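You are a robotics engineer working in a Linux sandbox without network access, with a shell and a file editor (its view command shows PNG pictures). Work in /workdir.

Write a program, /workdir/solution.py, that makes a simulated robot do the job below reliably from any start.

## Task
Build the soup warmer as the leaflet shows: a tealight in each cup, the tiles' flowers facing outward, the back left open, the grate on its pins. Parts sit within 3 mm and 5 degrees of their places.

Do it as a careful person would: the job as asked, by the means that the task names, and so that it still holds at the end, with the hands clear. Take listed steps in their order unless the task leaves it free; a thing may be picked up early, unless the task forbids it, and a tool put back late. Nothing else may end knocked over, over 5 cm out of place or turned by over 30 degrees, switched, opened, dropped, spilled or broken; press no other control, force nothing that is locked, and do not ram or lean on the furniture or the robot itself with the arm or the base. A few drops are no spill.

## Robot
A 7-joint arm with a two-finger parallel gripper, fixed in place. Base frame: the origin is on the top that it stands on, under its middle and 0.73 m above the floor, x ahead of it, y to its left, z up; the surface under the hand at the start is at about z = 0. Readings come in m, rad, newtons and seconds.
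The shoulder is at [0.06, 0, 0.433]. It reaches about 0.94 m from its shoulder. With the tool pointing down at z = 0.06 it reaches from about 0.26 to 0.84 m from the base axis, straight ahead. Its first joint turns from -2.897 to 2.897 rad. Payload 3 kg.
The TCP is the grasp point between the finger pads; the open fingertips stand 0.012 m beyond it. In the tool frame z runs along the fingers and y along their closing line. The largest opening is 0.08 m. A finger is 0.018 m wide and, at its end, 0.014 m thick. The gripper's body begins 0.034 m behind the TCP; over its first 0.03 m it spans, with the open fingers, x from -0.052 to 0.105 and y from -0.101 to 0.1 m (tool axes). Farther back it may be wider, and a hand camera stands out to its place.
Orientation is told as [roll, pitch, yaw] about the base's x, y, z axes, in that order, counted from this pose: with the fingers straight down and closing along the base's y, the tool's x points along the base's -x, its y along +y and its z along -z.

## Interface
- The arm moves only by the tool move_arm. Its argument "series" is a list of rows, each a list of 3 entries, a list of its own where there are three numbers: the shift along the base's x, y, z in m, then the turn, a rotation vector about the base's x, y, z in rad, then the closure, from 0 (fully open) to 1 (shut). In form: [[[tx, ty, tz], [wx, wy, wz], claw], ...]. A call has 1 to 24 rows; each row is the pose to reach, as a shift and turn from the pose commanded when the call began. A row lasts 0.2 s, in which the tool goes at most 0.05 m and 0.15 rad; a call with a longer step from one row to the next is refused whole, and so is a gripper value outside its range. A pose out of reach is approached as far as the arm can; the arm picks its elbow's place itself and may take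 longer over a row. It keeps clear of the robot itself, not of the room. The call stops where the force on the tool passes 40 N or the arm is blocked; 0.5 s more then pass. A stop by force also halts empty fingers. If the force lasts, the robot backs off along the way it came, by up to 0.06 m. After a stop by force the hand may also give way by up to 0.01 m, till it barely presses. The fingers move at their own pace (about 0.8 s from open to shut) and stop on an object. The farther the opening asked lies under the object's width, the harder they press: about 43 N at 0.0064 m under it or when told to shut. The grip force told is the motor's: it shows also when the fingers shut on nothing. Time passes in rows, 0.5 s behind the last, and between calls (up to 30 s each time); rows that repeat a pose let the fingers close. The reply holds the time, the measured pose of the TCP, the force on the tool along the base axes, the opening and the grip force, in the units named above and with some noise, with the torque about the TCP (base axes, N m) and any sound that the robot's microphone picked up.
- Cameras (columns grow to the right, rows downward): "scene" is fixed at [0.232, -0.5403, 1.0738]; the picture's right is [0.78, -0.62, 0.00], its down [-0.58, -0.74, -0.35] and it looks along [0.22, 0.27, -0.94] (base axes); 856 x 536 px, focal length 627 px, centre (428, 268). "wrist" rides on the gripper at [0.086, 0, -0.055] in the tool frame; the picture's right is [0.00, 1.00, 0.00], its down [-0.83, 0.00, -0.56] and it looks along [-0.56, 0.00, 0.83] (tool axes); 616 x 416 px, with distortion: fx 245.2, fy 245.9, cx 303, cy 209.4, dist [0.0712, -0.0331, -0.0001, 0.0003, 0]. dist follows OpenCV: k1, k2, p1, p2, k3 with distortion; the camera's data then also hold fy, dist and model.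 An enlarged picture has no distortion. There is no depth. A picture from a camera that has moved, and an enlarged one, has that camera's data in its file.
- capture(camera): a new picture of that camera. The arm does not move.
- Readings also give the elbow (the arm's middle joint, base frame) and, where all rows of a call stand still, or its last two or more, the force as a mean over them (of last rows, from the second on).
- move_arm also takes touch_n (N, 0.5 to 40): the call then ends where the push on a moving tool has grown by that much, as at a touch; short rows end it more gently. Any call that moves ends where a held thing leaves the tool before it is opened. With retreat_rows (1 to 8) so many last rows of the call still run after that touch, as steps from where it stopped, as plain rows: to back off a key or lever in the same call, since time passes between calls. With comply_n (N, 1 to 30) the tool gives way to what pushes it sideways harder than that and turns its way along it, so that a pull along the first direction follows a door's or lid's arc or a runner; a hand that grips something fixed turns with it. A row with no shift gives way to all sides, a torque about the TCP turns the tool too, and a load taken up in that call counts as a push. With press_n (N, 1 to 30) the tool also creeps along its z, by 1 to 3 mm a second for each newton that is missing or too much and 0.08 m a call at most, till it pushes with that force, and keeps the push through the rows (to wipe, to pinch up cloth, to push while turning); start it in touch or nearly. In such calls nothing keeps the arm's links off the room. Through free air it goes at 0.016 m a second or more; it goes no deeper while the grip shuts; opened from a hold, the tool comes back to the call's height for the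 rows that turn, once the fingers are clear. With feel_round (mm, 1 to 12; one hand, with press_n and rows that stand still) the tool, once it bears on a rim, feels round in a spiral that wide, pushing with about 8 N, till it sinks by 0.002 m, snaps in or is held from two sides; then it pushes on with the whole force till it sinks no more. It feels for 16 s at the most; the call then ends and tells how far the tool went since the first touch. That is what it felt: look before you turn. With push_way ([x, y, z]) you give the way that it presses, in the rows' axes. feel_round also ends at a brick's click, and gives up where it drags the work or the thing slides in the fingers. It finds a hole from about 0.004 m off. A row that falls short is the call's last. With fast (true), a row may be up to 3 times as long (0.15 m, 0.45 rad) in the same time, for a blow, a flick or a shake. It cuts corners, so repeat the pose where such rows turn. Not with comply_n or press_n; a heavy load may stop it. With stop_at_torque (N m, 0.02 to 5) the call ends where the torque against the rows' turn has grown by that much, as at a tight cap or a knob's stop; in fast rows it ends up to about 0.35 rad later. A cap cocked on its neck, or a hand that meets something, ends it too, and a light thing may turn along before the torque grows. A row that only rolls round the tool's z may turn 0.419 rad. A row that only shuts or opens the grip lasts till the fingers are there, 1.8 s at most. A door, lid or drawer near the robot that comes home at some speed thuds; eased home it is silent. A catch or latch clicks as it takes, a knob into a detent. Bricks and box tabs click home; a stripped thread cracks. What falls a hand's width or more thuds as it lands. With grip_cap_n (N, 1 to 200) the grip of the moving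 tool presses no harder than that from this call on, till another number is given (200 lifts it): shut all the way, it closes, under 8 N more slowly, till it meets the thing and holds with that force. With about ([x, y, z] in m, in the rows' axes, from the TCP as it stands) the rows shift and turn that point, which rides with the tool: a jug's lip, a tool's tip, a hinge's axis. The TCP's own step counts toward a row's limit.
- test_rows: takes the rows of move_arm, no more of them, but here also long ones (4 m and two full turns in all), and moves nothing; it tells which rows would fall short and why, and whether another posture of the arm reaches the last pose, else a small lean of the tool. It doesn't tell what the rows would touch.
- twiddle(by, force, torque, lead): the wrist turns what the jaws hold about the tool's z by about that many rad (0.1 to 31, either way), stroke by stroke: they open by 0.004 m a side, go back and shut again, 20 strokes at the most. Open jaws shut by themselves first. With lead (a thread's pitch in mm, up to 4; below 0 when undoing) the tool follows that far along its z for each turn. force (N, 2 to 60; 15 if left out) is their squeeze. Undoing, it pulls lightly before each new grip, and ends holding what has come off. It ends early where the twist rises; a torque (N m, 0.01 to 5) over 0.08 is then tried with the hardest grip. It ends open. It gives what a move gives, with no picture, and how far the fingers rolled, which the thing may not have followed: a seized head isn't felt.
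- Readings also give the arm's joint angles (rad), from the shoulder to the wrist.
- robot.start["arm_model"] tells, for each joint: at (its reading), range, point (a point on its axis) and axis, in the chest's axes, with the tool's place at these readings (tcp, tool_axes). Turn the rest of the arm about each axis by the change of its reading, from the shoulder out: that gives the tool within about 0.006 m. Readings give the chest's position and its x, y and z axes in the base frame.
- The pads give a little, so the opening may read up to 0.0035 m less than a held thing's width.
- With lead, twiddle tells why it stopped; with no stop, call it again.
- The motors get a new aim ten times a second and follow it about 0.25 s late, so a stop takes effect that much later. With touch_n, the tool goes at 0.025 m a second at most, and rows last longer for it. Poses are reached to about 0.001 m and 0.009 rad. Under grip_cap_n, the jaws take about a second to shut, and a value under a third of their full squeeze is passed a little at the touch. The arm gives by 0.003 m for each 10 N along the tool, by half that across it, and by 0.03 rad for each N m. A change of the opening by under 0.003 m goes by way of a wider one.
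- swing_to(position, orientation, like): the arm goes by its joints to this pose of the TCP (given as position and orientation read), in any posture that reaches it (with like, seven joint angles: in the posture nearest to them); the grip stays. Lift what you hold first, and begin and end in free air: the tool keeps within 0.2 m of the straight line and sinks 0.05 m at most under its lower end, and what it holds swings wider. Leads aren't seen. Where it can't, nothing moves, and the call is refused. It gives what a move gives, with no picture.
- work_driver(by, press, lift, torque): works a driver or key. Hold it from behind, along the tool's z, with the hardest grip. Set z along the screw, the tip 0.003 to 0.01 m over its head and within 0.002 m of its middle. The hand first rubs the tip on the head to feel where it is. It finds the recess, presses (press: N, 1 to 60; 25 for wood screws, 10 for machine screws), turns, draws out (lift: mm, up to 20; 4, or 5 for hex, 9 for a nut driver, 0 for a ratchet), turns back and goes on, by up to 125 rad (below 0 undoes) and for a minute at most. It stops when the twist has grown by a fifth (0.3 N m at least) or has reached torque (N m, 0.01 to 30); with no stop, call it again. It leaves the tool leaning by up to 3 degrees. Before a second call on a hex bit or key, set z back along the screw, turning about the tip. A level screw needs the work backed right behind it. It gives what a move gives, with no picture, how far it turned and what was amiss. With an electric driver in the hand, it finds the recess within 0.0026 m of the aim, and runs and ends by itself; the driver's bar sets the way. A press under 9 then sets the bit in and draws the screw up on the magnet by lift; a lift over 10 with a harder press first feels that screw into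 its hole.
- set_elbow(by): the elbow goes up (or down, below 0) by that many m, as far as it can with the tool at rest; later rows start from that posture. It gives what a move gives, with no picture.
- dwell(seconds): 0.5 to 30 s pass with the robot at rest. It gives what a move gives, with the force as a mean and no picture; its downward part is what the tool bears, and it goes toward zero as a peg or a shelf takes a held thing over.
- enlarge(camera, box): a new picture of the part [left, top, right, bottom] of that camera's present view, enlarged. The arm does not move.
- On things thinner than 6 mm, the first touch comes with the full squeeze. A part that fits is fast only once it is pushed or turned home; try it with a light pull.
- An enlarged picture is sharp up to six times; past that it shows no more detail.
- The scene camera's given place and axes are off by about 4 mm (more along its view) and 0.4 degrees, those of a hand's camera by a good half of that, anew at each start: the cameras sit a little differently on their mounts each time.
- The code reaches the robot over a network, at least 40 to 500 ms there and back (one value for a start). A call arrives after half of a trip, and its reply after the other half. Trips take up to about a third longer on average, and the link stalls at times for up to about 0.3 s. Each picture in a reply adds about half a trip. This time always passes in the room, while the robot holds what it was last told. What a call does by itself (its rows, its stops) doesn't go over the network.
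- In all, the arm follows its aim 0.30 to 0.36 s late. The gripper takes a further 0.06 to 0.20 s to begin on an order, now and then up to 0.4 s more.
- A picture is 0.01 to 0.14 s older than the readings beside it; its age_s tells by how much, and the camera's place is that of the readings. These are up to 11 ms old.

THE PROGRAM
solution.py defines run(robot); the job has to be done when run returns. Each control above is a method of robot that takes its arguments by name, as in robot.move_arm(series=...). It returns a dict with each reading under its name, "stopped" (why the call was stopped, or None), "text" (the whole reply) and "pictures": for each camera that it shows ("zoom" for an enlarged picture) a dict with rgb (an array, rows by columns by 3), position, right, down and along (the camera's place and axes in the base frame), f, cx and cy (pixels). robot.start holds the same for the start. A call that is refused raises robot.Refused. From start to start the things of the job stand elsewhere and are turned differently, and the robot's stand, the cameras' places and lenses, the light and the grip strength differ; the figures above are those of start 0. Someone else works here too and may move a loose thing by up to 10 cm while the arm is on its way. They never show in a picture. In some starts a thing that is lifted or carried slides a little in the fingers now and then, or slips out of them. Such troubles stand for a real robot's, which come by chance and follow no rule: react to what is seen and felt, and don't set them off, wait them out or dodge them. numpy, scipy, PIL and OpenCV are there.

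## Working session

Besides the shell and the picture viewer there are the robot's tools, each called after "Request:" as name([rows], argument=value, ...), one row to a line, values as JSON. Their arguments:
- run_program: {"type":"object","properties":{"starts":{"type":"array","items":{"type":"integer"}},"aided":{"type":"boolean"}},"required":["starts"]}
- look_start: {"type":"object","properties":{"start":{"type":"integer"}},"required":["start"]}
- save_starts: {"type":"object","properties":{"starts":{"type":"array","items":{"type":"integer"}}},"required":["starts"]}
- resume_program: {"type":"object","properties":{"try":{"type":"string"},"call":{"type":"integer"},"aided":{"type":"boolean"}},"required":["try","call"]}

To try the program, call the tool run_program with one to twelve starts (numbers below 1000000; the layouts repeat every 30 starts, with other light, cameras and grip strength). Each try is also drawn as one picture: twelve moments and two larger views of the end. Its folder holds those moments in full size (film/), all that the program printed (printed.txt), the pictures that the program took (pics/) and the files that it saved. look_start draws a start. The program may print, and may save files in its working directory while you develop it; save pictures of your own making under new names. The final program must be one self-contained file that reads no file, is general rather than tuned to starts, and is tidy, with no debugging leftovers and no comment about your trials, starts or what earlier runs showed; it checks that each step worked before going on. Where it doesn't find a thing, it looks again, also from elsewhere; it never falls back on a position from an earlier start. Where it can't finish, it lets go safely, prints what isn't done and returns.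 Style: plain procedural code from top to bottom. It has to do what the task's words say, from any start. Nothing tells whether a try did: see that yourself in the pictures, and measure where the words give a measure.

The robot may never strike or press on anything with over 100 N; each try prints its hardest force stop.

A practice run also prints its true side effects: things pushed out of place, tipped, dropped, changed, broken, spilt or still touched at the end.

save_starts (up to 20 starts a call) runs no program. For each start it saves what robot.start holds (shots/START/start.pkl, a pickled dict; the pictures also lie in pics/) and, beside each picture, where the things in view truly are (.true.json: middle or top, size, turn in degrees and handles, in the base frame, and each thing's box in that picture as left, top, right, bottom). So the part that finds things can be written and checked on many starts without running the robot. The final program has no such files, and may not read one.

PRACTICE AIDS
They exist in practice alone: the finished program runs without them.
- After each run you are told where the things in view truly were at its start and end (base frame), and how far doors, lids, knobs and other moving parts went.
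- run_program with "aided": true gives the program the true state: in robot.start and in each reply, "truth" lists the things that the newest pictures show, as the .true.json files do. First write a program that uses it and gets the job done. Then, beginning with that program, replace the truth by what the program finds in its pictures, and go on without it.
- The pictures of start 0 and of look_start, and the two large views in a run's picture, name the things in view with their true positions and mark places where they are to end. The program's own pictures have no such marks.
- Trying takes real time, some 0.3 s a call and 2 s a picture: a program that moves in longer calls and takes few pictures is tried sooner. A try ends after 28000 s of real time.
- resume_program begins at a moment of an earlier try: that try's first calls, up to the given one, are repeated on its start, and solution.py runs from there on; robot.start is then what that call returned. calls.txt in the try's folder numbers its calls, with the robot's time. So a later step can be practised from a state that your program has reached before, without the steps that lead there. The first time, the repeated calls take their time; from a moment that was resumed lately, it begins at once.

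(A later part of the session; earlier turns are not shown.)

View /workdir/v/a.png

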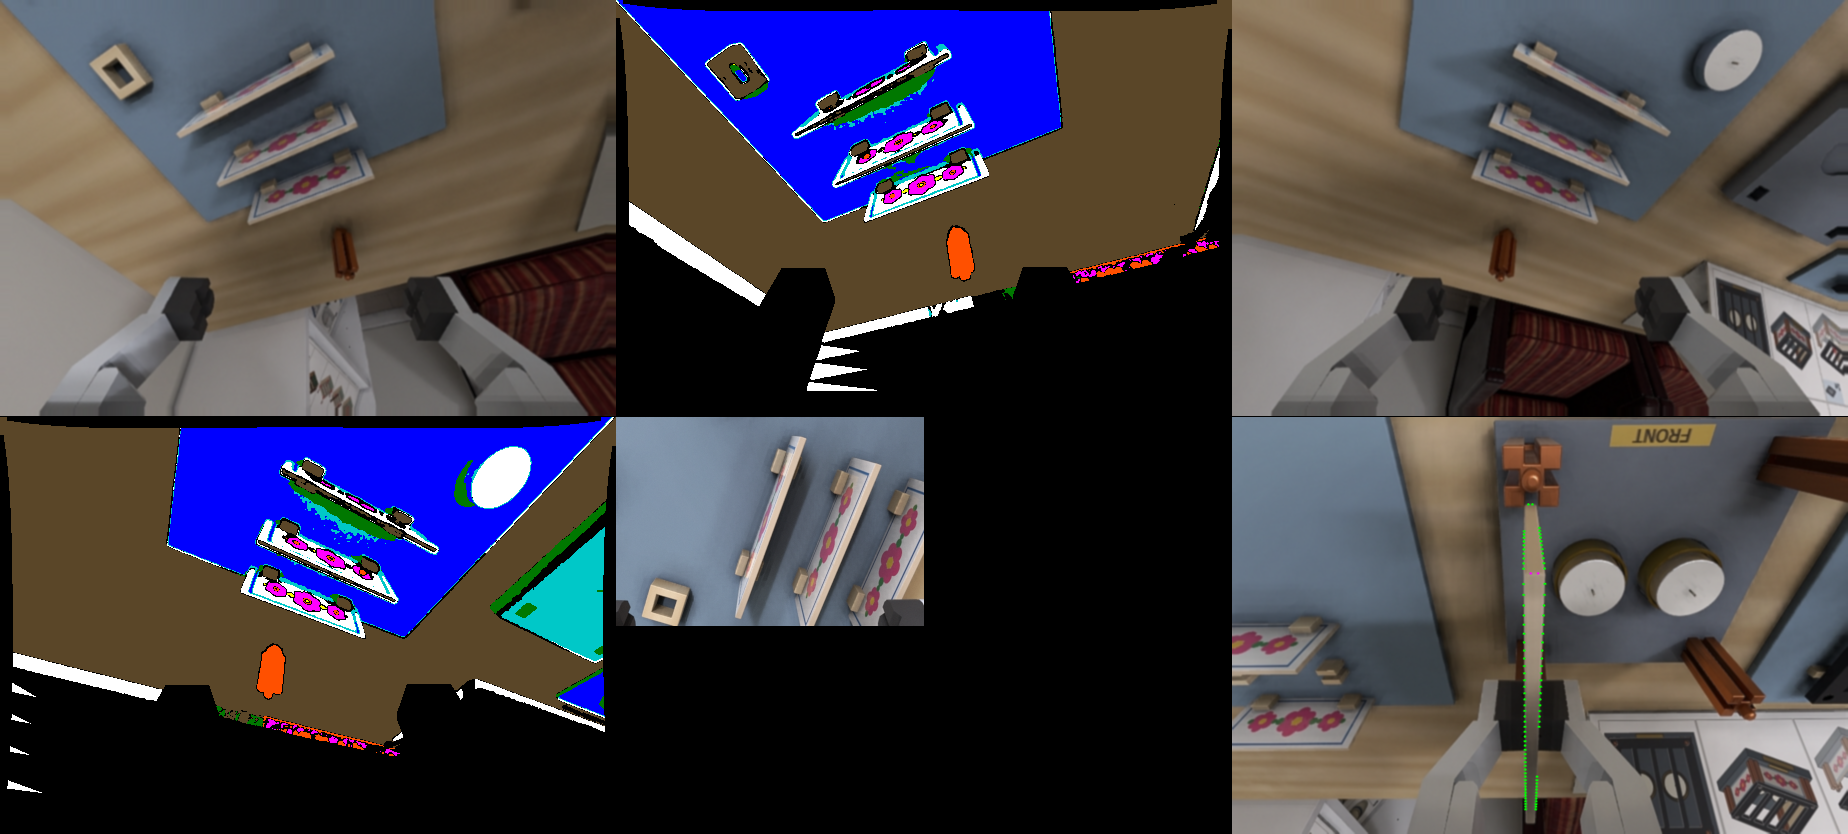

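```bash
cd /workdir && ls && cat dev/build.sh && wc -l src/* dev/* && cat src/1_geometry.py
```

```text
dev
pics
runs
shots
solution.py
src
start0
v
#!/bin/bash
# dev/build.sh [final]
cd /workdir
cat src/*.py > solution.py
[ "$1" = final ] || cat dev/dbg.py $2 >> solution.py
python3 -m py_compile solution.py && wc -l solution.py; rm -rf __pycache__
  228 src/1_geometry.py
  451 src/2_vision.py
  229 src/3_arm.py
   89 src/4_plan.py
  312 src/5_job.py
   42 dev/base0.py
    6 dev/build.sh
   46 dev/col.py
   83 dev/dbg.py
   26 dev/e1.py
   37 dev/e2.py
    9 dev/e3.py
    1 dev/k18.npy
    1 dev/k18b.npy
   61 dev/lib.py
    0 dev/m18.pkl
   65 dev/meas.py
   60 dev/meas2.py
   18 dev/meas3.py
   10 dev/mont.py
   13 dev/tplan.py
   29 dev/tsurvey.py
 1816 total
"""Builds the soup warmer: cups, tealights, posts, tiles, grate, in the leaflet's order.

Parts are found by their colours in the hand camera's pictures and measured by fitting their
edges. Each is looked at again before it is gripped, in the fingers before it is put in, and in
its place afterwards. Lengths are in metres, and poses are 4 x 4 matrices. A part's frame is at its
middle; the hand's frame is at the TCP, with z toward the wrist and x away from the camera.
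"""
import cv2
import numpy as np
from scipy import ndimage
from scipy.spatial.transform import Rotation

MM = 0.001
DEG = np.pi / 180
world = {}


# ---------------------------------------------------------------- poses

def frame(place=(0, 0, 0), yaw=0.0, pitch=0.0, roll=0.0):
    pose = np.eye(4)
    pose[:3, :3] = Rotation.from_euler("xyz", [roll, pitch, yaw]).as_matrix()
    pose[:3, 3] = place
    return pose


def nudge(step):
    """The pose made of a shift and a rotation vector."""
    pose = np.eye(4)
    pose[:3, :3] = Rotation.from_rotvec(step[3:6]).as_matrix()
    pose[:3, 3] = step[:3]
    return pose


def shifted(pose, x=0.0, y=0.0, z=0.0):
    moved = pose.copy()
    moved[..., :3, 3] += (x, y, z)
    return moved


def turned(pose, turn):
    """A pose turned on the spot by a rotation vector in the base axes."""
    moved = pose.copy()
    moved[:3, :3] = Rotation.from_rotvec(turn).as_matrix() @ pose[:3, :3]
    return moved


def difference(target, pose):
    """The shift and the rotation vector, in the base axes, that lead from pose to target."""
    turn = Rotation.from_matrix(target[:3, :3] @ pose[:3, :3].T).as_rotvec()
    return target[:3, 3] - pose[:3, 3], turn


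def apply(pose, points):
    return np.asarray(points) @ pose[:3, :3].T + pose[:3, 3]


def heading(pose):
    return np.arctan2(-pose[..., 0, 1], pose[..., 1, 1])


def tilt(pose):
    return np.arccos(np.clip(pose[..., 2, 2], -1, 1))


def apart(first, second):
    return np.linalg.norm(first[:3, 3] - second[:3, 3])


def unit(vectors):
    return vectors / (np.linalg.norm(vectors, axis=-1, keepdims=True) + 1e-12)


inv = np.linalg.inv


# ---------------------------------------------------------------- shapes (given in mm)

def box(x, y, z):
    """A solid: its middle, its half sizes and whether it is round."""
    spans = np.array([x, y, z], float) * MM
    return spans.mean(1), np.abs(spans[:, 1] - spans[:, 0]) / 2, False


def cylinder(radius, z):
    return box((-radius, radius), (-radius, radius), z)[:2] + (True,)


def ring(count):
    angles = np.arange(count) * 2 * np.pi / count
    return np.c_[np.cos(angles), np.sin(angles), np.zeros(count)]


def corners(solid):
    middle, half, is_round = solid
    plan = ring(16) if is_round else np.array([[1, 1, 0], [-1, 1, 0], [-1, -1, 0], [1, -1, 0]])
    return middle + half * np.vstack([plan + [0, 0, 1], plan - [0, 0, 1]])


def within(solids, points):
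    inside = np.zeros(len(points), bool)
    for middle, half, is_round in solids:
        local = np.abs(points - middle) / half
        inside |= (local < 1).all(1) & (not is_round or np.hypot(local[:, 0], local[:, 1]) < 1)
    return inside


def edge_samples(points, tangents, first, second, bevel):
    """Rows of point, tangent, the normals of the two faces that meet there, and edge radius."""
    columns = np.broadcast_arrays(points, tangents, first, second)
    return np.c_[np.hstack(columns), np.full(len(points), bevel * MM)]


def circle_edges(middle, radius, count, up=1, side=1, bevel=0.0):
    """The rim of a round body (side 1), or a line on a flat face (side 0)."""
    out, face = ring(count), np.array([0.0, 0.0, up])
    return edge_samples((np.array(middle) + radius * out) * MM, np.cross(face, out), face,
                        out if side else face, bevel)


def rectangle_edges(middle, half, spacing):
    """The outline of a rectangle on a face that looks up."""
    points = corners((np.array(middle) * MM, np.array([*half, 0]) * MM, False))[:4]
    lines = []
    for start, end in zip(points, np.roll(points, 1, 0)):
        count = max(2, round(np.linalg.norm(end - start) / MM / spacing))
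        along = (np.arange(count)[:, None] + 1) / (count + 1)
        lines.append(edge_samples(start + along * (end - start), unit(end - start),
                                  [0, 0, 1], [0, 0, 1], 0))
    return np.vstack(lines)


def box_edges(solids, spacing, bevel):
    """The outer edges of a body made of boxes."""
    lines, axes = [], np.eye(3)
    for middle, half, _ in solids:
        for axis in range(3):
            count = max(2, round(2 * half[axis] / MM / spacing))
            along = (2 * (np.arange(count)[:, None] + 1) / (count + 1) - 1) * axes[axis]
            for first in (axes[axis - 1], -axes[axis - 1]):
                for second in (axes[axis - 2], -axes[axis - 2]):
                    points = middle + half * (along + first + second)
                    seam = within(solids, points + 0.1 * MM * (first - second))
                    seam |= within(solids, points + 0.1 * MM * (second - first))
                    lines.append(edge_samples(points, axes[axis], first, second, bevel)[~seam])
    return np.vstack(lines)


def posed_edges(pose, edges):
    directions = edges[:, 3:12].reshape(-1, 3) @ pose[:3, :3].T
    return np.c_[apply(pose, edges[:, :3]), directions.reshape(-1, 9), edges[:, 12]]


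SIGNS = [(-1, -1), (1, -1), (1, 1), (-1, 1)]
SOCKETS = [(65 * x, 65 * y) for x, y in SIGNS]
RECESSES = [(-28, 0), (28, 0)]
LABEL = (0, -75.6, 11.2)
FLOWERS = [(-31, 9), (0, 13), (31, 9)]
TILE_FACE = frame((0, -2 * MM, 0), roll=90 * DEG)

BASE = [box((-82.5, 82.5), (-82.5, 82.5), (-11, 11))]
CUP = [cylinder(22.2, (-9, 9))]
TEALIGHT = [cylinder(19, (-8, 8))]
POST = [box((2.5 * x, 10 * x), (2.5 * y, 10 * y), (-25.5, 28.5)) for x, y in SIGNS] + [
    box((-5, 5), (-5, 5), (-25.5, 28.5)), box((-7, 7), (-7, 7), (-35.3, -25.5)),
    cylinder(3.5, (28.5, 36.5))]
TILE = [box((-59.5, 59.5), (-2, 2), (-25, 25))]
GRATE = [box(x, (-57, 57), (-4.5, 4.5)) for x in ((-74, -57), (-36, -28), (-4, 4), (28, 36), (57, 74))] + [
    box((-74, 74), (57 * side, 74 * side), (-4.5, 4.5)) for side in (-1, 1)]

# For each kind: its solids, half size, edges, colour, the patches that show this colour, how many
# turns about its z look alike, and how many the kit holds.
KINDS = {
    "base": dict(
        solids=BASE, half=(82.5, 82.5, 11), colour="slate", alike=4, count=1,
        patches=[corners(BASE[0])[:4]],
        edges=np.vstack([box_edges(BASE, 7, 0.7), rectangle_edges(LABEL, (25.2, 4.6), 5)]
                        + [rectangle_edges((x, y, 10.8), (7.4, 7.4), 3) for x, y in SOCKETS])),
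    "cup": dict(
        solids=CUP, half=(22.2, 22.2, 9), colour="gold", alike=24, count=2,
        patches=[corners(CUP[0])],
        edges=np.vstack([circle_edges((0, 0, 9), 22.2, 60, bevel=0.4),
                         circle_edges((0, 0, -9), 22.2, 60, up=-1, bevel=0.8)])),
    "tealight": dict(
        solids=TEALIGHT, half=(19, 19, 8), colour="white", alike=24, count=2,
        patches=[corners(TEALIGHT[0])[:16]],
        edges=circle_edges((0, 0, 8), 19, 60)),
    "post": dict(
        solids=POST, half=(10, 10, 36.5), colour="copper", alike=4, count=4,
        patches=[corners(solid) for solid in POST],
        edges=box_edges(POST[:-1], 2.5, 0.3)),
    "tile": dict(
        solids=TILE, half=(59.5, 2, 25), colour="pink", alike=1, count=3,
        patches=[apply(TILE_FACE, (ring(12) * radius + [x, 0, 0]) * MM) for x, radius in FLOWERS],
        edges=np.vstack([box_edges(TILE, 2.5, 0.3)] + [
            posed_edges(TILE_FACE, circle_edges((x, 0, 0), 0.33 * radius, 12, side=0))
            for x, radius in FLOWERS])),
    "grate": dict(
        solids=GRATE, half=(74, 74, 4.5), colour="black", alike=2, count=1,
        patches=[corners(solid) for solid in GRATE],
        edges=box_edges(GRATE, 5, 0.3)),
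}


def extent(kind):
    return corners((0, np.array(KINDS[kind]["half"]) * MM, kind in ("cup", "tealight")))


def height_under(kind, pose):
    """How far a part reaches below its middle."""
    half, up = np.array(KINDS[kind]["half"]) * MM, np.abs(pose[2, :3])
    if kind in ("cup", "tealight"):
        return half[0] * np.hypot(up[0], up[1]) + half[2] * up[2]
    return half @ up


def finger_solids(gap):
    inner = gap / MM / 2
    return [box((-width, width), (side * inner, side * (inner + thickness)), z)
            for side in (-1, 1)
            for width, thickness, z in ((9, 14.5, (-12, 6)), (10, 21, (6, 20)), (11, 27, (20, 36)))]


HAND = [box((-24, 24), (-103, 103), (34, 60)), box((-32, 32), (-103, 103), (60, 105)),
        box((30, 54), (-24, 24), (45, 88)), box((-105, -75), (-20, 20), (48, 66)),
        box((-113, -30), (-20, 20), (64, 98)), cylinder(48, (105, 200))]
PLINTH = box((-195, 153), (-136, 216), (0, 101))
ROBOT = [box((-195, 153), (-136, 216), (68, 101)), box((-70, 160), (-100, 100), (101, 330))]
```

```bash
cd /workdir && cat src/2_vision.py
```

```text
# ---------------------------------------------------------------- pictures

def given_camera(picture):
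    pose = np.eye(4)
    pose[:3] = np.array([picture[key] for key in ("right", "down", "along", "position")]).T
    pose[:3, :3] = Rotation.from_matrix(pose[:3, :3]).as_matrix()
    return pose


def learn_lens(picture):
    world["lens"] = dict(f=picture["f"], centre=np.array([picture["cx"], picture["cy"]]),
                         size=np.array(picture["rgb"].shape[1::-1]),
                         hand_in_camera=inv(given_camera(picture)) @ world["hand"])


def make_view(picture):
    """A picture without distortion, with its camera's pose and the pixels that show the table."""
    rgb, f, centre = picture["rgb"], picture["f"], np.array([picture["cx"], picture["cy"]]) - 0.5
    covered = np.zeros(rgb.shape[:2], np.uint8)
    if "dist" in picture:
        lens = np.array([[f, 0, centre[0]], [0, picture["fy"], centre[1]], [0, 0, 1]])
        plain = np.array([[f, 0, centre[0]], [0, f, centre[1]], [0, 0, 1]])
        maps = cv2.initUndistortRectifyMap(lens, np.array(picture["dist"], float), None, plain,
                                           rgb.shape[1::-1], cv2.CV_32FC1)
        rgb = cv2.remap(rgb, *maps, cv2.INTER_CUBIC, borderMode=cv2.BORDER_REPLICATE)
        covered = cv2.remap(covered, *maps, cv2.INTER_NEAREST, borderValue=1)
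    given = given_camera(picture)
    lab = cv2.cvtColor(rgb.astype(np.float32) / 255, cv2.COLOR_RGB2Lab)
    logs = np.log(cv2.GaussianBlur(rgb.astype(np.float32), (0, 0), 0.7) + 6)
    view = dict(given=given, f=f, centre=centre, size=np.array(rgb.shape[1::-1]), gap=world["gap"],
                hand=given @ world["lens"]["hand_in_camera"], lab=cv2.GaussianBlur(lab, (0, 0), 0.8),
                tones=np.dstack([-np.diff(logs, axis=2), logs.mean(2)]))
    for solid in ROBOT:
        paint_solid(covered, view, np.eye(4), solid)
    view["inside"] = cv2.dilate(covered, np.ones((5, 5), np.uint8)) == 0
    for solid in finger_solids(view["gap"]) + HAND[:1]:
        paint_solid(covered, view, view["hand"], solid)
    if world["held"]:
        for solid in KINDS[world["held"]["kind"]]["solids"]:
            paint_solid(covered, view, world["held"]["pose"], solid)
    view["open"] = cv2.dilate(covered, np.ones((7, 7), np.uint8)) == 0
    return view


def camera_of(view):
    return view["given"] @ world["mount"]


def project(view, points, camera=None):
    camera = camera_of(view) if camera is None else camera
    local = (np.asarray(points) - camera[:3, 3]) @ camera[:3, :3]
    return view["centre"] + view["f"] * local[..., :2] / np.maximum(local[..., 2:], MM)


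def pixels_per_metre(view, point):
    camera = camera_of(view)
    return view["f"] / max((point - camera[:3, 3]) @ camera[:3, 2], MM)


def paint(image, points, value):
    hull = cv2.convexHull(np.round(np.clip(points, -1e4, 1e4) * 16).astype(np.int32))
    cv2.fillConvexPoly(image, hull, value, cv2.LINE_8, 4)


def paint_solid(image, view, pose, solid):
    """Paints what a solid covers in a picture; what lies behind the camera is cut off."""
    camera, points = camera_of(view), apply(pose, corners(solid))
    depth = (points - camera[:3, 3]) @ camera[:3, 2] - 20 * MM
    front, back = depth > 0, depth <= 0
    if front.any():
        share = depth[front, None] / (depth[front, None] - depth[back])
        cuts = points[front, None] + share[..., None] * (points[back] - points[front, None])
        paint(image, project(view, np.vstack([points[front], cuts.reshape(-1, 3)])), 1)


def sample(image, pixels):
    """The image's values at these pixels (rows by columns by 2), 0 outside it."""
    pixels = np.clip(pixels, -1e4, 1e4).astype(np.float32)
    return cv2.remap(image.astype(np.float32, copy=False), pixels, None, cv2.INTER_LINEAR)


def shows(view, colour):
    """Where a picture shows a colour. Colours are told by how they differ from the table's."""
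    red, yellow, light = np.moveaxis(view["tones"] - world["wood"], 2, 0)
    rules = {
        "wood": lambda: (np.abs(red) < 0.06) & (np.abs(yellow) < 0.11),
        "foreign": lambda: ~rules["wood"]() & ~rules["blue"](),
        "blue": lambda: (red < -0.225) & (yellow < -0.25) & (light > -1.2),
        "slate": lambda: (np.abs(red + 0.18) < 0.045) & (np.abs(yellow + 0.33) < 0.07) & (light > -1.1),
        "white": lambda: (np.abs(red + 0.12) < 0.055) & (np.abs(yellow + 0.21) < 0.07) & (light > -0.4),
        "black": lambda: (light < -0.95) & (yellow < -0.12) & (red < 0.05),
        "copper": lambda: (red - 0.45 * yellow > 0.13) & (yellow > -0.15) & (red > 0.1),
        "gold": lambda: (yellow - 1.6 * red > 0.22) & (yellow > -0.1),
        "pink": lambda: (red > 0.08) & (yellow < -0.25),
    }
    return rules[colour]() & view["open"]


# ---------------------------------------------------------------- the map of the table

CELL = 2 * MM
MAP_CORNER = np.array([-0.25, -0.85])
MAP_POINTS = MAP_CORNER + CELL * np.dstack(np.meshgrid(np.arange(700), np.arange(850)))


def cells(points):
    return (np.asarray(points)[..., :2] - MAP_CORNER) / CELL


def lookup(grid, points):
    index = np.rint(cells(points)).astype(int)
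    return grid[np.clip(index[..., 1], 0, grid.shape[0] - 1), np.clip(index[..., 0], 0, grid.shape[1] - 1)]


def disc(radius):
    size = 2 * round(radius / CELL) + 1
    return cv2.getStructuringElement(cv2.MORPH_ELLIPSE, (size, size))


def map_to_picture(view, height):
    """The homography from the cells of the map, at a height, to a picture's pixels."""
    lens = np.array([[view["f"], 0, view["centre"][0]], [0, view["f"], view["centre"][1]], [0, 0, 1]])
    plane = np.array([[CELL, 0, MAP_CORNER[0]], [0, CELL, MAP_CORNER[1]], [0, 0, height], [0, 0, 1]])
    return lens @ inv(camera_of(view))[:3] @ plane


def votes(views, masks, height):
    """For each cell of the map at a height: how many pictures mark it, and how many see it."""
    total = 0
    for view, mask in zip(views, masks):
        total += cv2.warpPerspective(np.dstack([mask, view["open"]]).astype(np.float32),
                                     map_to_picture(view, height), MAP_POINTS.shape[1::-1],
                                     flags=cv2.INTER_LINEAR | cv2.WARP_INVERSE_MAP)
    return total[..., 0], total[..., 1]


def cover_tall_things(view):
    """Leaves out of a picture what may be the leaflet with its drawings, or lies off the table."""
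    for height in np.arange(20 * MM, min(0.28, camera_of(view)[2, 3] - 20 * MM), 30 * MM):
        view["open"] &= cv2.warpPerspective(world["tall"], map_to_picture(view, height), tuple(view["size"])) <= height
    return view


def learn_wood(views):
    """The table's colour: the commonest warm one within the arm's reach."""
    ahead = MAP_POINTS[::5, ::5]
    ahead = ahead[(ahead[..., 0] > 0.2) & (np.linalg.norm(ahead, axis=2) < 0.8)]
    ahead = np.c_[ahead, np.zeros(len(ahead))][None]
    tones = np.vstack([sample(view["tones"], project(view, ahead))[sample(view["open"], project(view, ahead)) == 1]
                       for view in views])
    warmth = tones[:, 0] + tones[:, 1]
    wood = np.median(tones[warmth > np.percentile(warmth, 70)], axis=0)
    for _ in range(4):
        wood = np.median(tones[np.abs(tones[:, :2] - wood[:2]).max(1) < 0.05], axis=0)
    world["wood"] = wood


def most(views, colours, height, radius):
    """The cells where most pictures show one of these colours, but for specks under a radius."""
    masks = [np.any([shows(view, colour) for colour in colours], axis=0) for view in views]
    marked, seen = votes(views, masks, height)
    return cv2.morphologyEx((marked > 0.5 * seen + 0.1).astype(np.uint8), cv2.MORPH_OPEN, disc(radius))


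def outlines(grid):
    return sorted(cv2.findContours(grid, cv2.RETR_EXTERNAL, cv2.CHAIN_APPROX_SIMPLE)[0], key=cv2.contourArea)[::-1]


def map_mats(views):
    blue, mats = most(views, ["blue"], 8 * MM, 2 * MM), np.zeros(MAP_POINTS.shape[:2], np.uint8)
    near_blue = cv2.dilate(blue, disc(30 * MM)) & most(views, ["blue", "black"], 8 * MM, 0)
    joined = cv2.morphologyEx(blue | near_blue, cv2.MORPH_OPEN, disc(6 * MM))
    for outline in outlines(cv2.morphologyEx(joined, cv2.MORPH_CLOSE, disc(8 * MM)))[:2]:
        if cv2.contourArea(cv2.convexHull(outline)) * CELL ** 2 > 0.02:
            paint(mats, cv2.boxPoints(cv2.minAreaRect(outline)), 1)
    world["ground"] = mats * np.float32(8 * MM)


def map_holders(views):
    """The low wooden holders on the mats."""
    wood = most(views, ["wood"], 19 * MM, 0) & cv2.erode((world["ground"] > 0).astype(np.uint8), disc(8 * MM))
    world["holders"] = cv2.dilate(wood, disc(2 * MM)) * np.float32(21 * MM)


def map_tall_things(views):
    """All that lies off the table, and whatever large thing stands on it, is kept clear of."""
    table = most(views, ["wood"], 0, 12 * MM) | (world["ground"] > 0)
    for part in parts_of("base"):
        paint(table, cells(apply(part["pose"], 1.3 * corners(BASE[0]))), 1)
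    paint(table, cells(1.15 * corners(PLINTH)), 1)
    top = np.zeros_like(table)
    paint(top, outlines(cv2.morphologyEx(table, cv2.MORPH_CLOSE, disc(10 * MM)))[0][:, 0], 1)
    other = (1 - top) | ((1 - table) & most(views, ["foreign"], 0, 0))
    tall = cv2.morphologyEx(cv2.morphologyEx(other, cv2.MORPH_CLOSE, disc(4 * MM)), cv2.MORPH_OPEN, disc(50 * MM))
    world["tall"] = (cv2.dilate(tall, disc(22 * MM)) & other) * np.float32(0.28)


# ---------------------------------------------------------------- fitting a part to pictures

def hidden(points, eye, pose, solids):
    """Which points have one of these solids between them and the eye."""
    back = inv(pose)
    points, eye = apply(back, points), apply(back, eye)
    ray = eye - points + 1e-9
    covered = np.zeros(len(points), bool)
    for middle, half, is_round in solids:
        start = points - middle
        low, high = (-half - start) / ray, (half - start) / ray
        near, far = np.minimum(low, high).max(1), np.maximum(low, high).min(1)
        if is_round:
            a, b = (ray[:, :2] ** 2).sum(1), (ray[:, :2] * start[:, :2]).sum(1)
            root = np.sqrt(np.maximum(b * b - a * ((start[:, :2] ** 2).sum(1) - half[0] ** 2), 0))
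            near, far = np.maximum(near, (-b - root) / a), np.minimum(far, (root - b) / a)
        covered |= (near < far) & (far > 0) & (near < 1)
    return covered


def visible_edges(part, pose, view):
    """The edge samples that a picture should show: points and tangents, and which are outlines."""
    model, eye = KINDS[part["kind"]], camera_of(view)[:3, 3]
    edges = posed_edges(pose, model["edges"])
    points, tangents, first, second, bevel = np.split(edges, [3, 6, 9, 12], axis=1)
    sight = unit(eye - points)
    facing = np.c_[(first * sight).sum(1), (second * sight).sum(1)]
    flat = (first * second).sum(1) > 0.5
    outline = (facing.min(1) < 0.03) | flat
    across = unit(np.cross(tangents, sight))
    across *= np.sign((across * (first + second)).sum(1))[:, None]
    shown = points + bevel * (np.where(outline[:, None], across, unit(first + second)) - first - second)
    pixels = project(view, shown)
    keep = (facing.max(1) > np.where(flat, 0.3, 0.02)) & ((pixels > 6) & (pixels < view["size"] - 7)).all(1)
    keep &= (np.abs((tangents * sight).sum(1)) < 0.95) & (sample(view["inside"], pixels[None])[0] > 0.99)
    if part["kind"] in ("base", "grate"):
        keep &= outline
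    probe = points + 0.4 * MM * (first + second)
    keep &= ~hidden(probe, eye, pose, model["solids"])
    keep &= ~hidden(probe + 0.5 * MM * sight, eye, view["hand"], finger_solids(view["gap"] + MM) + HAND[:1])
    for other in world["parts"]:
        if other is not part and other["kind"] != "base" and apart(other["pose"], pose) < 0.2:
            keep &= ~hidden(probe, eye, other["pose"], KINDS[other["kind"]]["solids"])
    back = inv(pose)
    return apply(back, shown[keep]), tangents[keep] @ back[:3, :3].T, outline[keep]


def match_edges(view, points, tangents, reach):
    """For each sample the clearest edge within reach across it: its pixel, normal and strength."""
    pixels = project(view, points)
    along = unit(project(view, points + 0.1 * MM * tangents) - pixels)
    normal = along[:, ::-1] * [-1, 1]
    steps = np.arange(-np.ceil(reach) - 1, np.ceil(reach) + 1.1, 0.5)
    line = pixels[:, None] + steps[:, None] * normal[:, None]
    profile = sum(sample(view["lab"], line + k * along[:, None]) for k in (-1.5, 0, 1.5)) / 3
    slope = np.linalg.norm((profile[:, 2:] - profile[:, :-2]) * [1, 1.6, 1.6], axis=2)
    before, here, after = slope[:, :-2], slope[:, 1:-1], slope[:, 2:]
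    peaks = np.where((here >= before) & (here >= after), here, 0)
    best = np.argmax(peaks * np.exp(-(steps[2:-2] / reach) ** 2), axis=1)
    before, here, after, strength = (a[np.arange(len(best)), best] for a in (before, here, after, peaks))
    offset = steps[2:-2][best] + 0.25 * np.clip((before - after) / (before - 2 * here + after - 1e-9), -1, 1)
    return pixels + offset[:, None] * normal, normal, strength


def fit(part, views, pose, sigma, reach=3 * MM, pivot=None):
    """Moves a pose until the part's edges meet those in the pictures.

    sigma tells how far it may be off, along and about the axes of pivot; with six more entries the
    camera's mount is fitted too. Gives the pose and the share of its outline that is seen there.
    """
    pivot = frame(pose[:3, 3]) if pivot is None else pivot
    local, mount, sigma = inv(pivot) @ pose, world["mount"], np.array(sigma)
    step, share = np.zeros(len(sigma)), 0.0

    def current(step):
        return pivot @ nudge(step) @ local, mount @ nudge(step[6:]) if len(step) > 6 else mount

    def misses(step):
        pose, seat = current(step)
        return np.concatenate([((project(view, apply(pose, points), view["given"] @ seat) - pixels) * normal).sum(1)
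                               for view, points, pixels, normal, *_ in matches])

    for stage, shrink in enumerate((1, 1, 0.6, 0.35, 0.2, 0.1, 0.1)):
        pose, world["mount"] = current(step)
        if stage in (0, 2, 5):
            edges = [visible_edges(part, pose, view) for view in views]
        matches = []
        for view, (points, tangents, outline) in zip(views, edges):
            if len(points):
                scale = pixels_per_metre(view, pose[:3, 3])
                span = max(2.0, shrink * reach * scale, 0.5 * MM * scale)
                pixels, normal, strength = match_edges(view, apply(pose, points), tangents @ pose[:3, :3].T, span)
                matches.append((view, points, pixels, normal, strength, outline, np.full(len(points), span)))
        if not matches:
            break
        strength, outline, span = (np.concatenate([match[k] for match in matches]) for k in (4, 5, 6))
        trust = np.clip(strength / 3 - 0.2, 0, 1) * np.where(outline, 1, 0.3)
        miss = misses(step)
        slopes = np.array([misses(step + 1e-5 * axis) - miss for axis in np.eye(len(step))]).T / 1e-5
        change = np.zeros(len(step))
        for _ in range(5):
            weight = trust / (1 + ((miss + slopes @ change) / (0.25 * span)) ** 2) * 300 / max(len(miss), 50)
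            normal_matrix = slopes.T @ (weight[:, None] * slopes) + np.diag(sigma ** -2.0)
            change = -np.linalg.solve(normal_matrix, slopes.T @ (weight * miss) + step / sigma ** 2)
        step = step + change
        good = (np.abs(miss + slopes @ change) < 0.5 * span) & (strength > 1.5)
        share = good[outline].sum() / max(outline.sum(), 25)
    pose, world["mount"] = current(step)
    return pose, share


def colour_share(part, views, pose, colours=None):
    """The share of a part's place in the pictures that shows its colour, or nan if out of sight."""
    kind, found, total, whole = part["kind"], 0, 0, 0
    for view in views:
        eye, place = camera_of(view)[:3, 3], np.zeros(view["open"].shape, np.uint8)
        pixels = project(view, apply(pose, np.vstack(KINDS[kind]["patches"])))
        if ((pixels > 0) & (pixels < view["size"])).all(1).mean() < 0.5 or not draw_patches(place, kind, pose, view):
            continue
        whole += place.sum()
        for other in world["parts"]:
            nearer = np.linalg.norm(other["pose"][:3, 3] - eye) < np.linalg.norm(pose[:3, 3] - eye)
            if nearer and other is not part and other["kind"] in ("post", "tile") and apart(other["pose"], pose) > 15 * MM:
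                paint(place, project(view, apply(other["pose"], extent(other["kind"]))), 0)
        place = view["open"] & (place > 0)
        found += np.any([shows(view, colour) for colour in colours or [KINDS[kind]["colour"]]], axis=0)[place].sum()
        total += place.sum()
    return found / total if total > 0.3 * whole else np.nan


def draw_patches(image, kind, pose, view, scale=1.0, corner=0.0):
    """Paints the part's coloured patches; a tile has them on one side only."""
    if kind == "tile" and unit(pose[:3, 3] - camera_of(view)[:3, 3]) @ pose[:3, 1] < 0.15:
        return False
    for patch in KINDS[kind]["patches"]:
        paint(image, (project(view, apply(pose, patch)) - corner) * scale, 1)
    return True


def resting_poses(kind):
    """The ways a part may rest, with its middle over the origin."""
    turn = {"cup": 1, "tealight": 1}.get(kind, 360 // KINDS[kind]["alike"])
    poses = [frame(yaw=yaw * DEG) for yaw in range(0, turn, 10)]
    if kind == "post":
        poses += [frame(yaw=yaw * DEG, pitch=90 * DEG) for yaw in range(0, 360, 10)]
    lift = 8 * MM if kind == "grate" else 0
    return [shifted(pose, z=height_under(kind, pose) + lift) for pose in poses]


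def match_colour(kind, views, near, radius):
    """Poses within a radius of a place whose patches cover the part's colour, the best first."""
    ground = np.array([near[0], near[1], lookup(world["ground"], near)])
    size = max(KINDS[kind]["half"]) * MM
    grain = max(size / 30, 1.2 * MM)
    shifts = np.arange(-radius, radius + grain, grain)
    shifts = np.dstack([*np.meshgrid(shifts, shifts), np.zeros((len(shifts), len(shifts)))])
    poses = [shifted(pose, *ground) for pose in resting_poses(kind)]
    scores = np.zeros((len(poses), *shifts.shape[:2]))
    half, wide = int(1.6 * size / grain), int((1.6 * size + 1.6 * radius) / grain)
    for view in views:
        evidence = (2.0 * shows(view, KINDS[kind]["colour"]) - view["open"]).astype(np.float32)
        scale = 1 / (grain * pixels_per_metre(view, ground))
        anchor = project(view, ground + [0, 0, 20 * MM])
        offsets = np.dstack(np.meshgrid(*[np.arange(-wide, wide + 1)] * 2))
        window = sample(evidence, anchor + offsets / scale)
        if window.max() <= 0:
            continue
        for pose, score in zip(poses, scores):
            template = np.zeros((2 * half + 1,) * 2, np.float32)
            if draw_patches(template, kind, pose, view, scale, anchor - half / scale):
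                moves = (project(view, pose[:3, 3] + shifts) - project(view, pose[:3, 3])) * scale
                score += sample(cv2.matchTemplate(window, template, cv2.TM_CCORR), moves + wide - half)
    scores[:, np.linalg.norm(shifts, axis=2) > radius] = 0
    best = scores.reshape(len(poses), -1)
    return [shifted(poses[k], *shifts.reshape(-1, 3)[best[k].argmax()])
            for k in np.argsort(-best.max(1)) if best[k].max() > 0.7 * max(best.max(), 1)]


def locate(part, views, near, radius):
    """Finds a resting part near a place. Gives its pose, or None."""
    kind, results = part["kind"], []
    guesses = match_colour(kind, views, near, radius)[:1]
    if guesses:
        guesses = match_colour(kind, views, guesses[0][:3, 3], 8 * MM)[:2]
    if guesses and kind == "post" and tilt(guesses[0]) > 1:
        guesses.append(guesses[0] @ frame(pitch=np.pi))
    if guesses and kind == "base":
        guesses = [guesses[0] @ frame(yaw=k * 90 * DEG) for k in range(4)]
        label = np.array([[[x, LABEL[1] + y, LABEL[2]] for x in range(-24, 25, 4)] for y in (-3, 0, 3)]) * MM
        guesses = [max(guesses, key=lambda pose: sum(
            sample(shows(view, "gold"), project(view, apply(pose, label))).sum() for view in views))]
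    lean = 4 * DEG if kind in ("cup", "tealight") and len(views) > 1 else 0.2 * DEG
    rise = 0.2 * MM if kind == "base" else 3 * MM if len(views) > 1 else 1 * MM
    for guess in guesses:
        pose, share = fit(part, views, guess, [5 * MM, 5 * MM, rise, lean, lean, 10 * DEG], 4 * MM)
        if share > (0.25 if kind == "base" else 0.5) and colour_share(part, views, pose) > 0.45:
            results.append((share, pose))
    return max(results, key=lambda result: result[0])[1] if results else None


def parts_of(kind):
    return [part for part in world["parts"] if part["kind"] == kind]


def unexplained(kind, views):
    """A map of how likely a part of this kind, other than the known ones, lies in each cell."""
    masks = []
    for view in views:
        known = np.zeros(view["open"].shape, np.uint8)
        for part in world["parts"]:
            if part["kind"] == kind == "tile":
                draw_patches(known, kind, part["pose"], view)
            elif part["kind"] == kind or kind != "tile" and part["kind"] in ("tile", "grate") != kind:
                for solid in KINDS[part["kind"]]["solids"]:
                    paint_solid(known, view, part["pose"], solid)
            elif part["kind"] == "base" and kind == "cup":
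                paint_solid(known, view, part["pose"], box((-42, 42), (-84, -70), (-11, 11)))
        masks.append(shows(view, KINDS[kind]["colour"]) & (cv2.dilate(known, np.ones((5, 5), np.uint8)) == 0))
    marked, seen = votes(views, masks, {"tile": 33, "base": 22, "grate": 24, "tealight": 21}.get(kind, 15) * MM)
    marked[world["tall"] > 0] = 0
    paint(marked := marked.copy(), cells(corners(PLINTH) * [1, 1.25, 1] * 0.9), 0)
    blur = {"base": 36, "grate": 36, "cup": 12, "tealight": 10}.get(kind, 6) * MM
    return cv2.GaussianBlur(marked / (seen + 0.3), (0, 0), blur / CELL) * (3 if kind == "tile" else 1)


def discover(kind, views):
    """Adds the parts of a kind that the pictures show anew. Gives the places that stay in doubt."""
    size, doubts = max(KINDS[kind]["half"][0], 18) * MM, []
    likely, tried = unexplained(kind, views), np.zeros(MAP_POINTS.shape[:2], np.uint8)
    for _ in range(KINDS[kind]["count"] + 3):
        likely[tried > 0] = 0
        if likely.max() < (0.15 if len(parts_of(kind)) < KINDS[kind]["count"] else 0.4):
            break
        near = MAP_POINTS[np.unravel_index(likely.argmax(), likely.shape)]
        paint(tried, cells(near + (22 * MM if kind == "tile" else 1.6 * size) * ring(12)[:, :2]), 1)
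        part = dict(kind=kind, slot=None)
        pose = locate(part, views, near, max(size if kind != "tile" else 0, 36 * MM))
        if pose is None:
            doubts.append(near)
        elif all(apart(pose, other["pose"]) > 15 * MM for other in parts_of(kind)):
            loose = [other for other in parts_of(kind) if other["slot"] is None and other is not world["held"]
                     and not colour_share(other, views, other["pose"]) > 0.45 and apart(pose, other["pose"]) < 0.13]
            if len(parts_of(kind)) >= KINDS[kind]["count"] and loose:
                forget(min(loose, key=lambda other: apart(pose, other["pose"])))
            if len(parts_of(kind)) < KINDS[kind]["count"]:
                world["parts"].append(dict(part, pose=pose))
                likely = unexplained(kind, views)
    return doubts


def forget(part):
    world["parts"] = [other for other in world["parts"] if other is not part]
```

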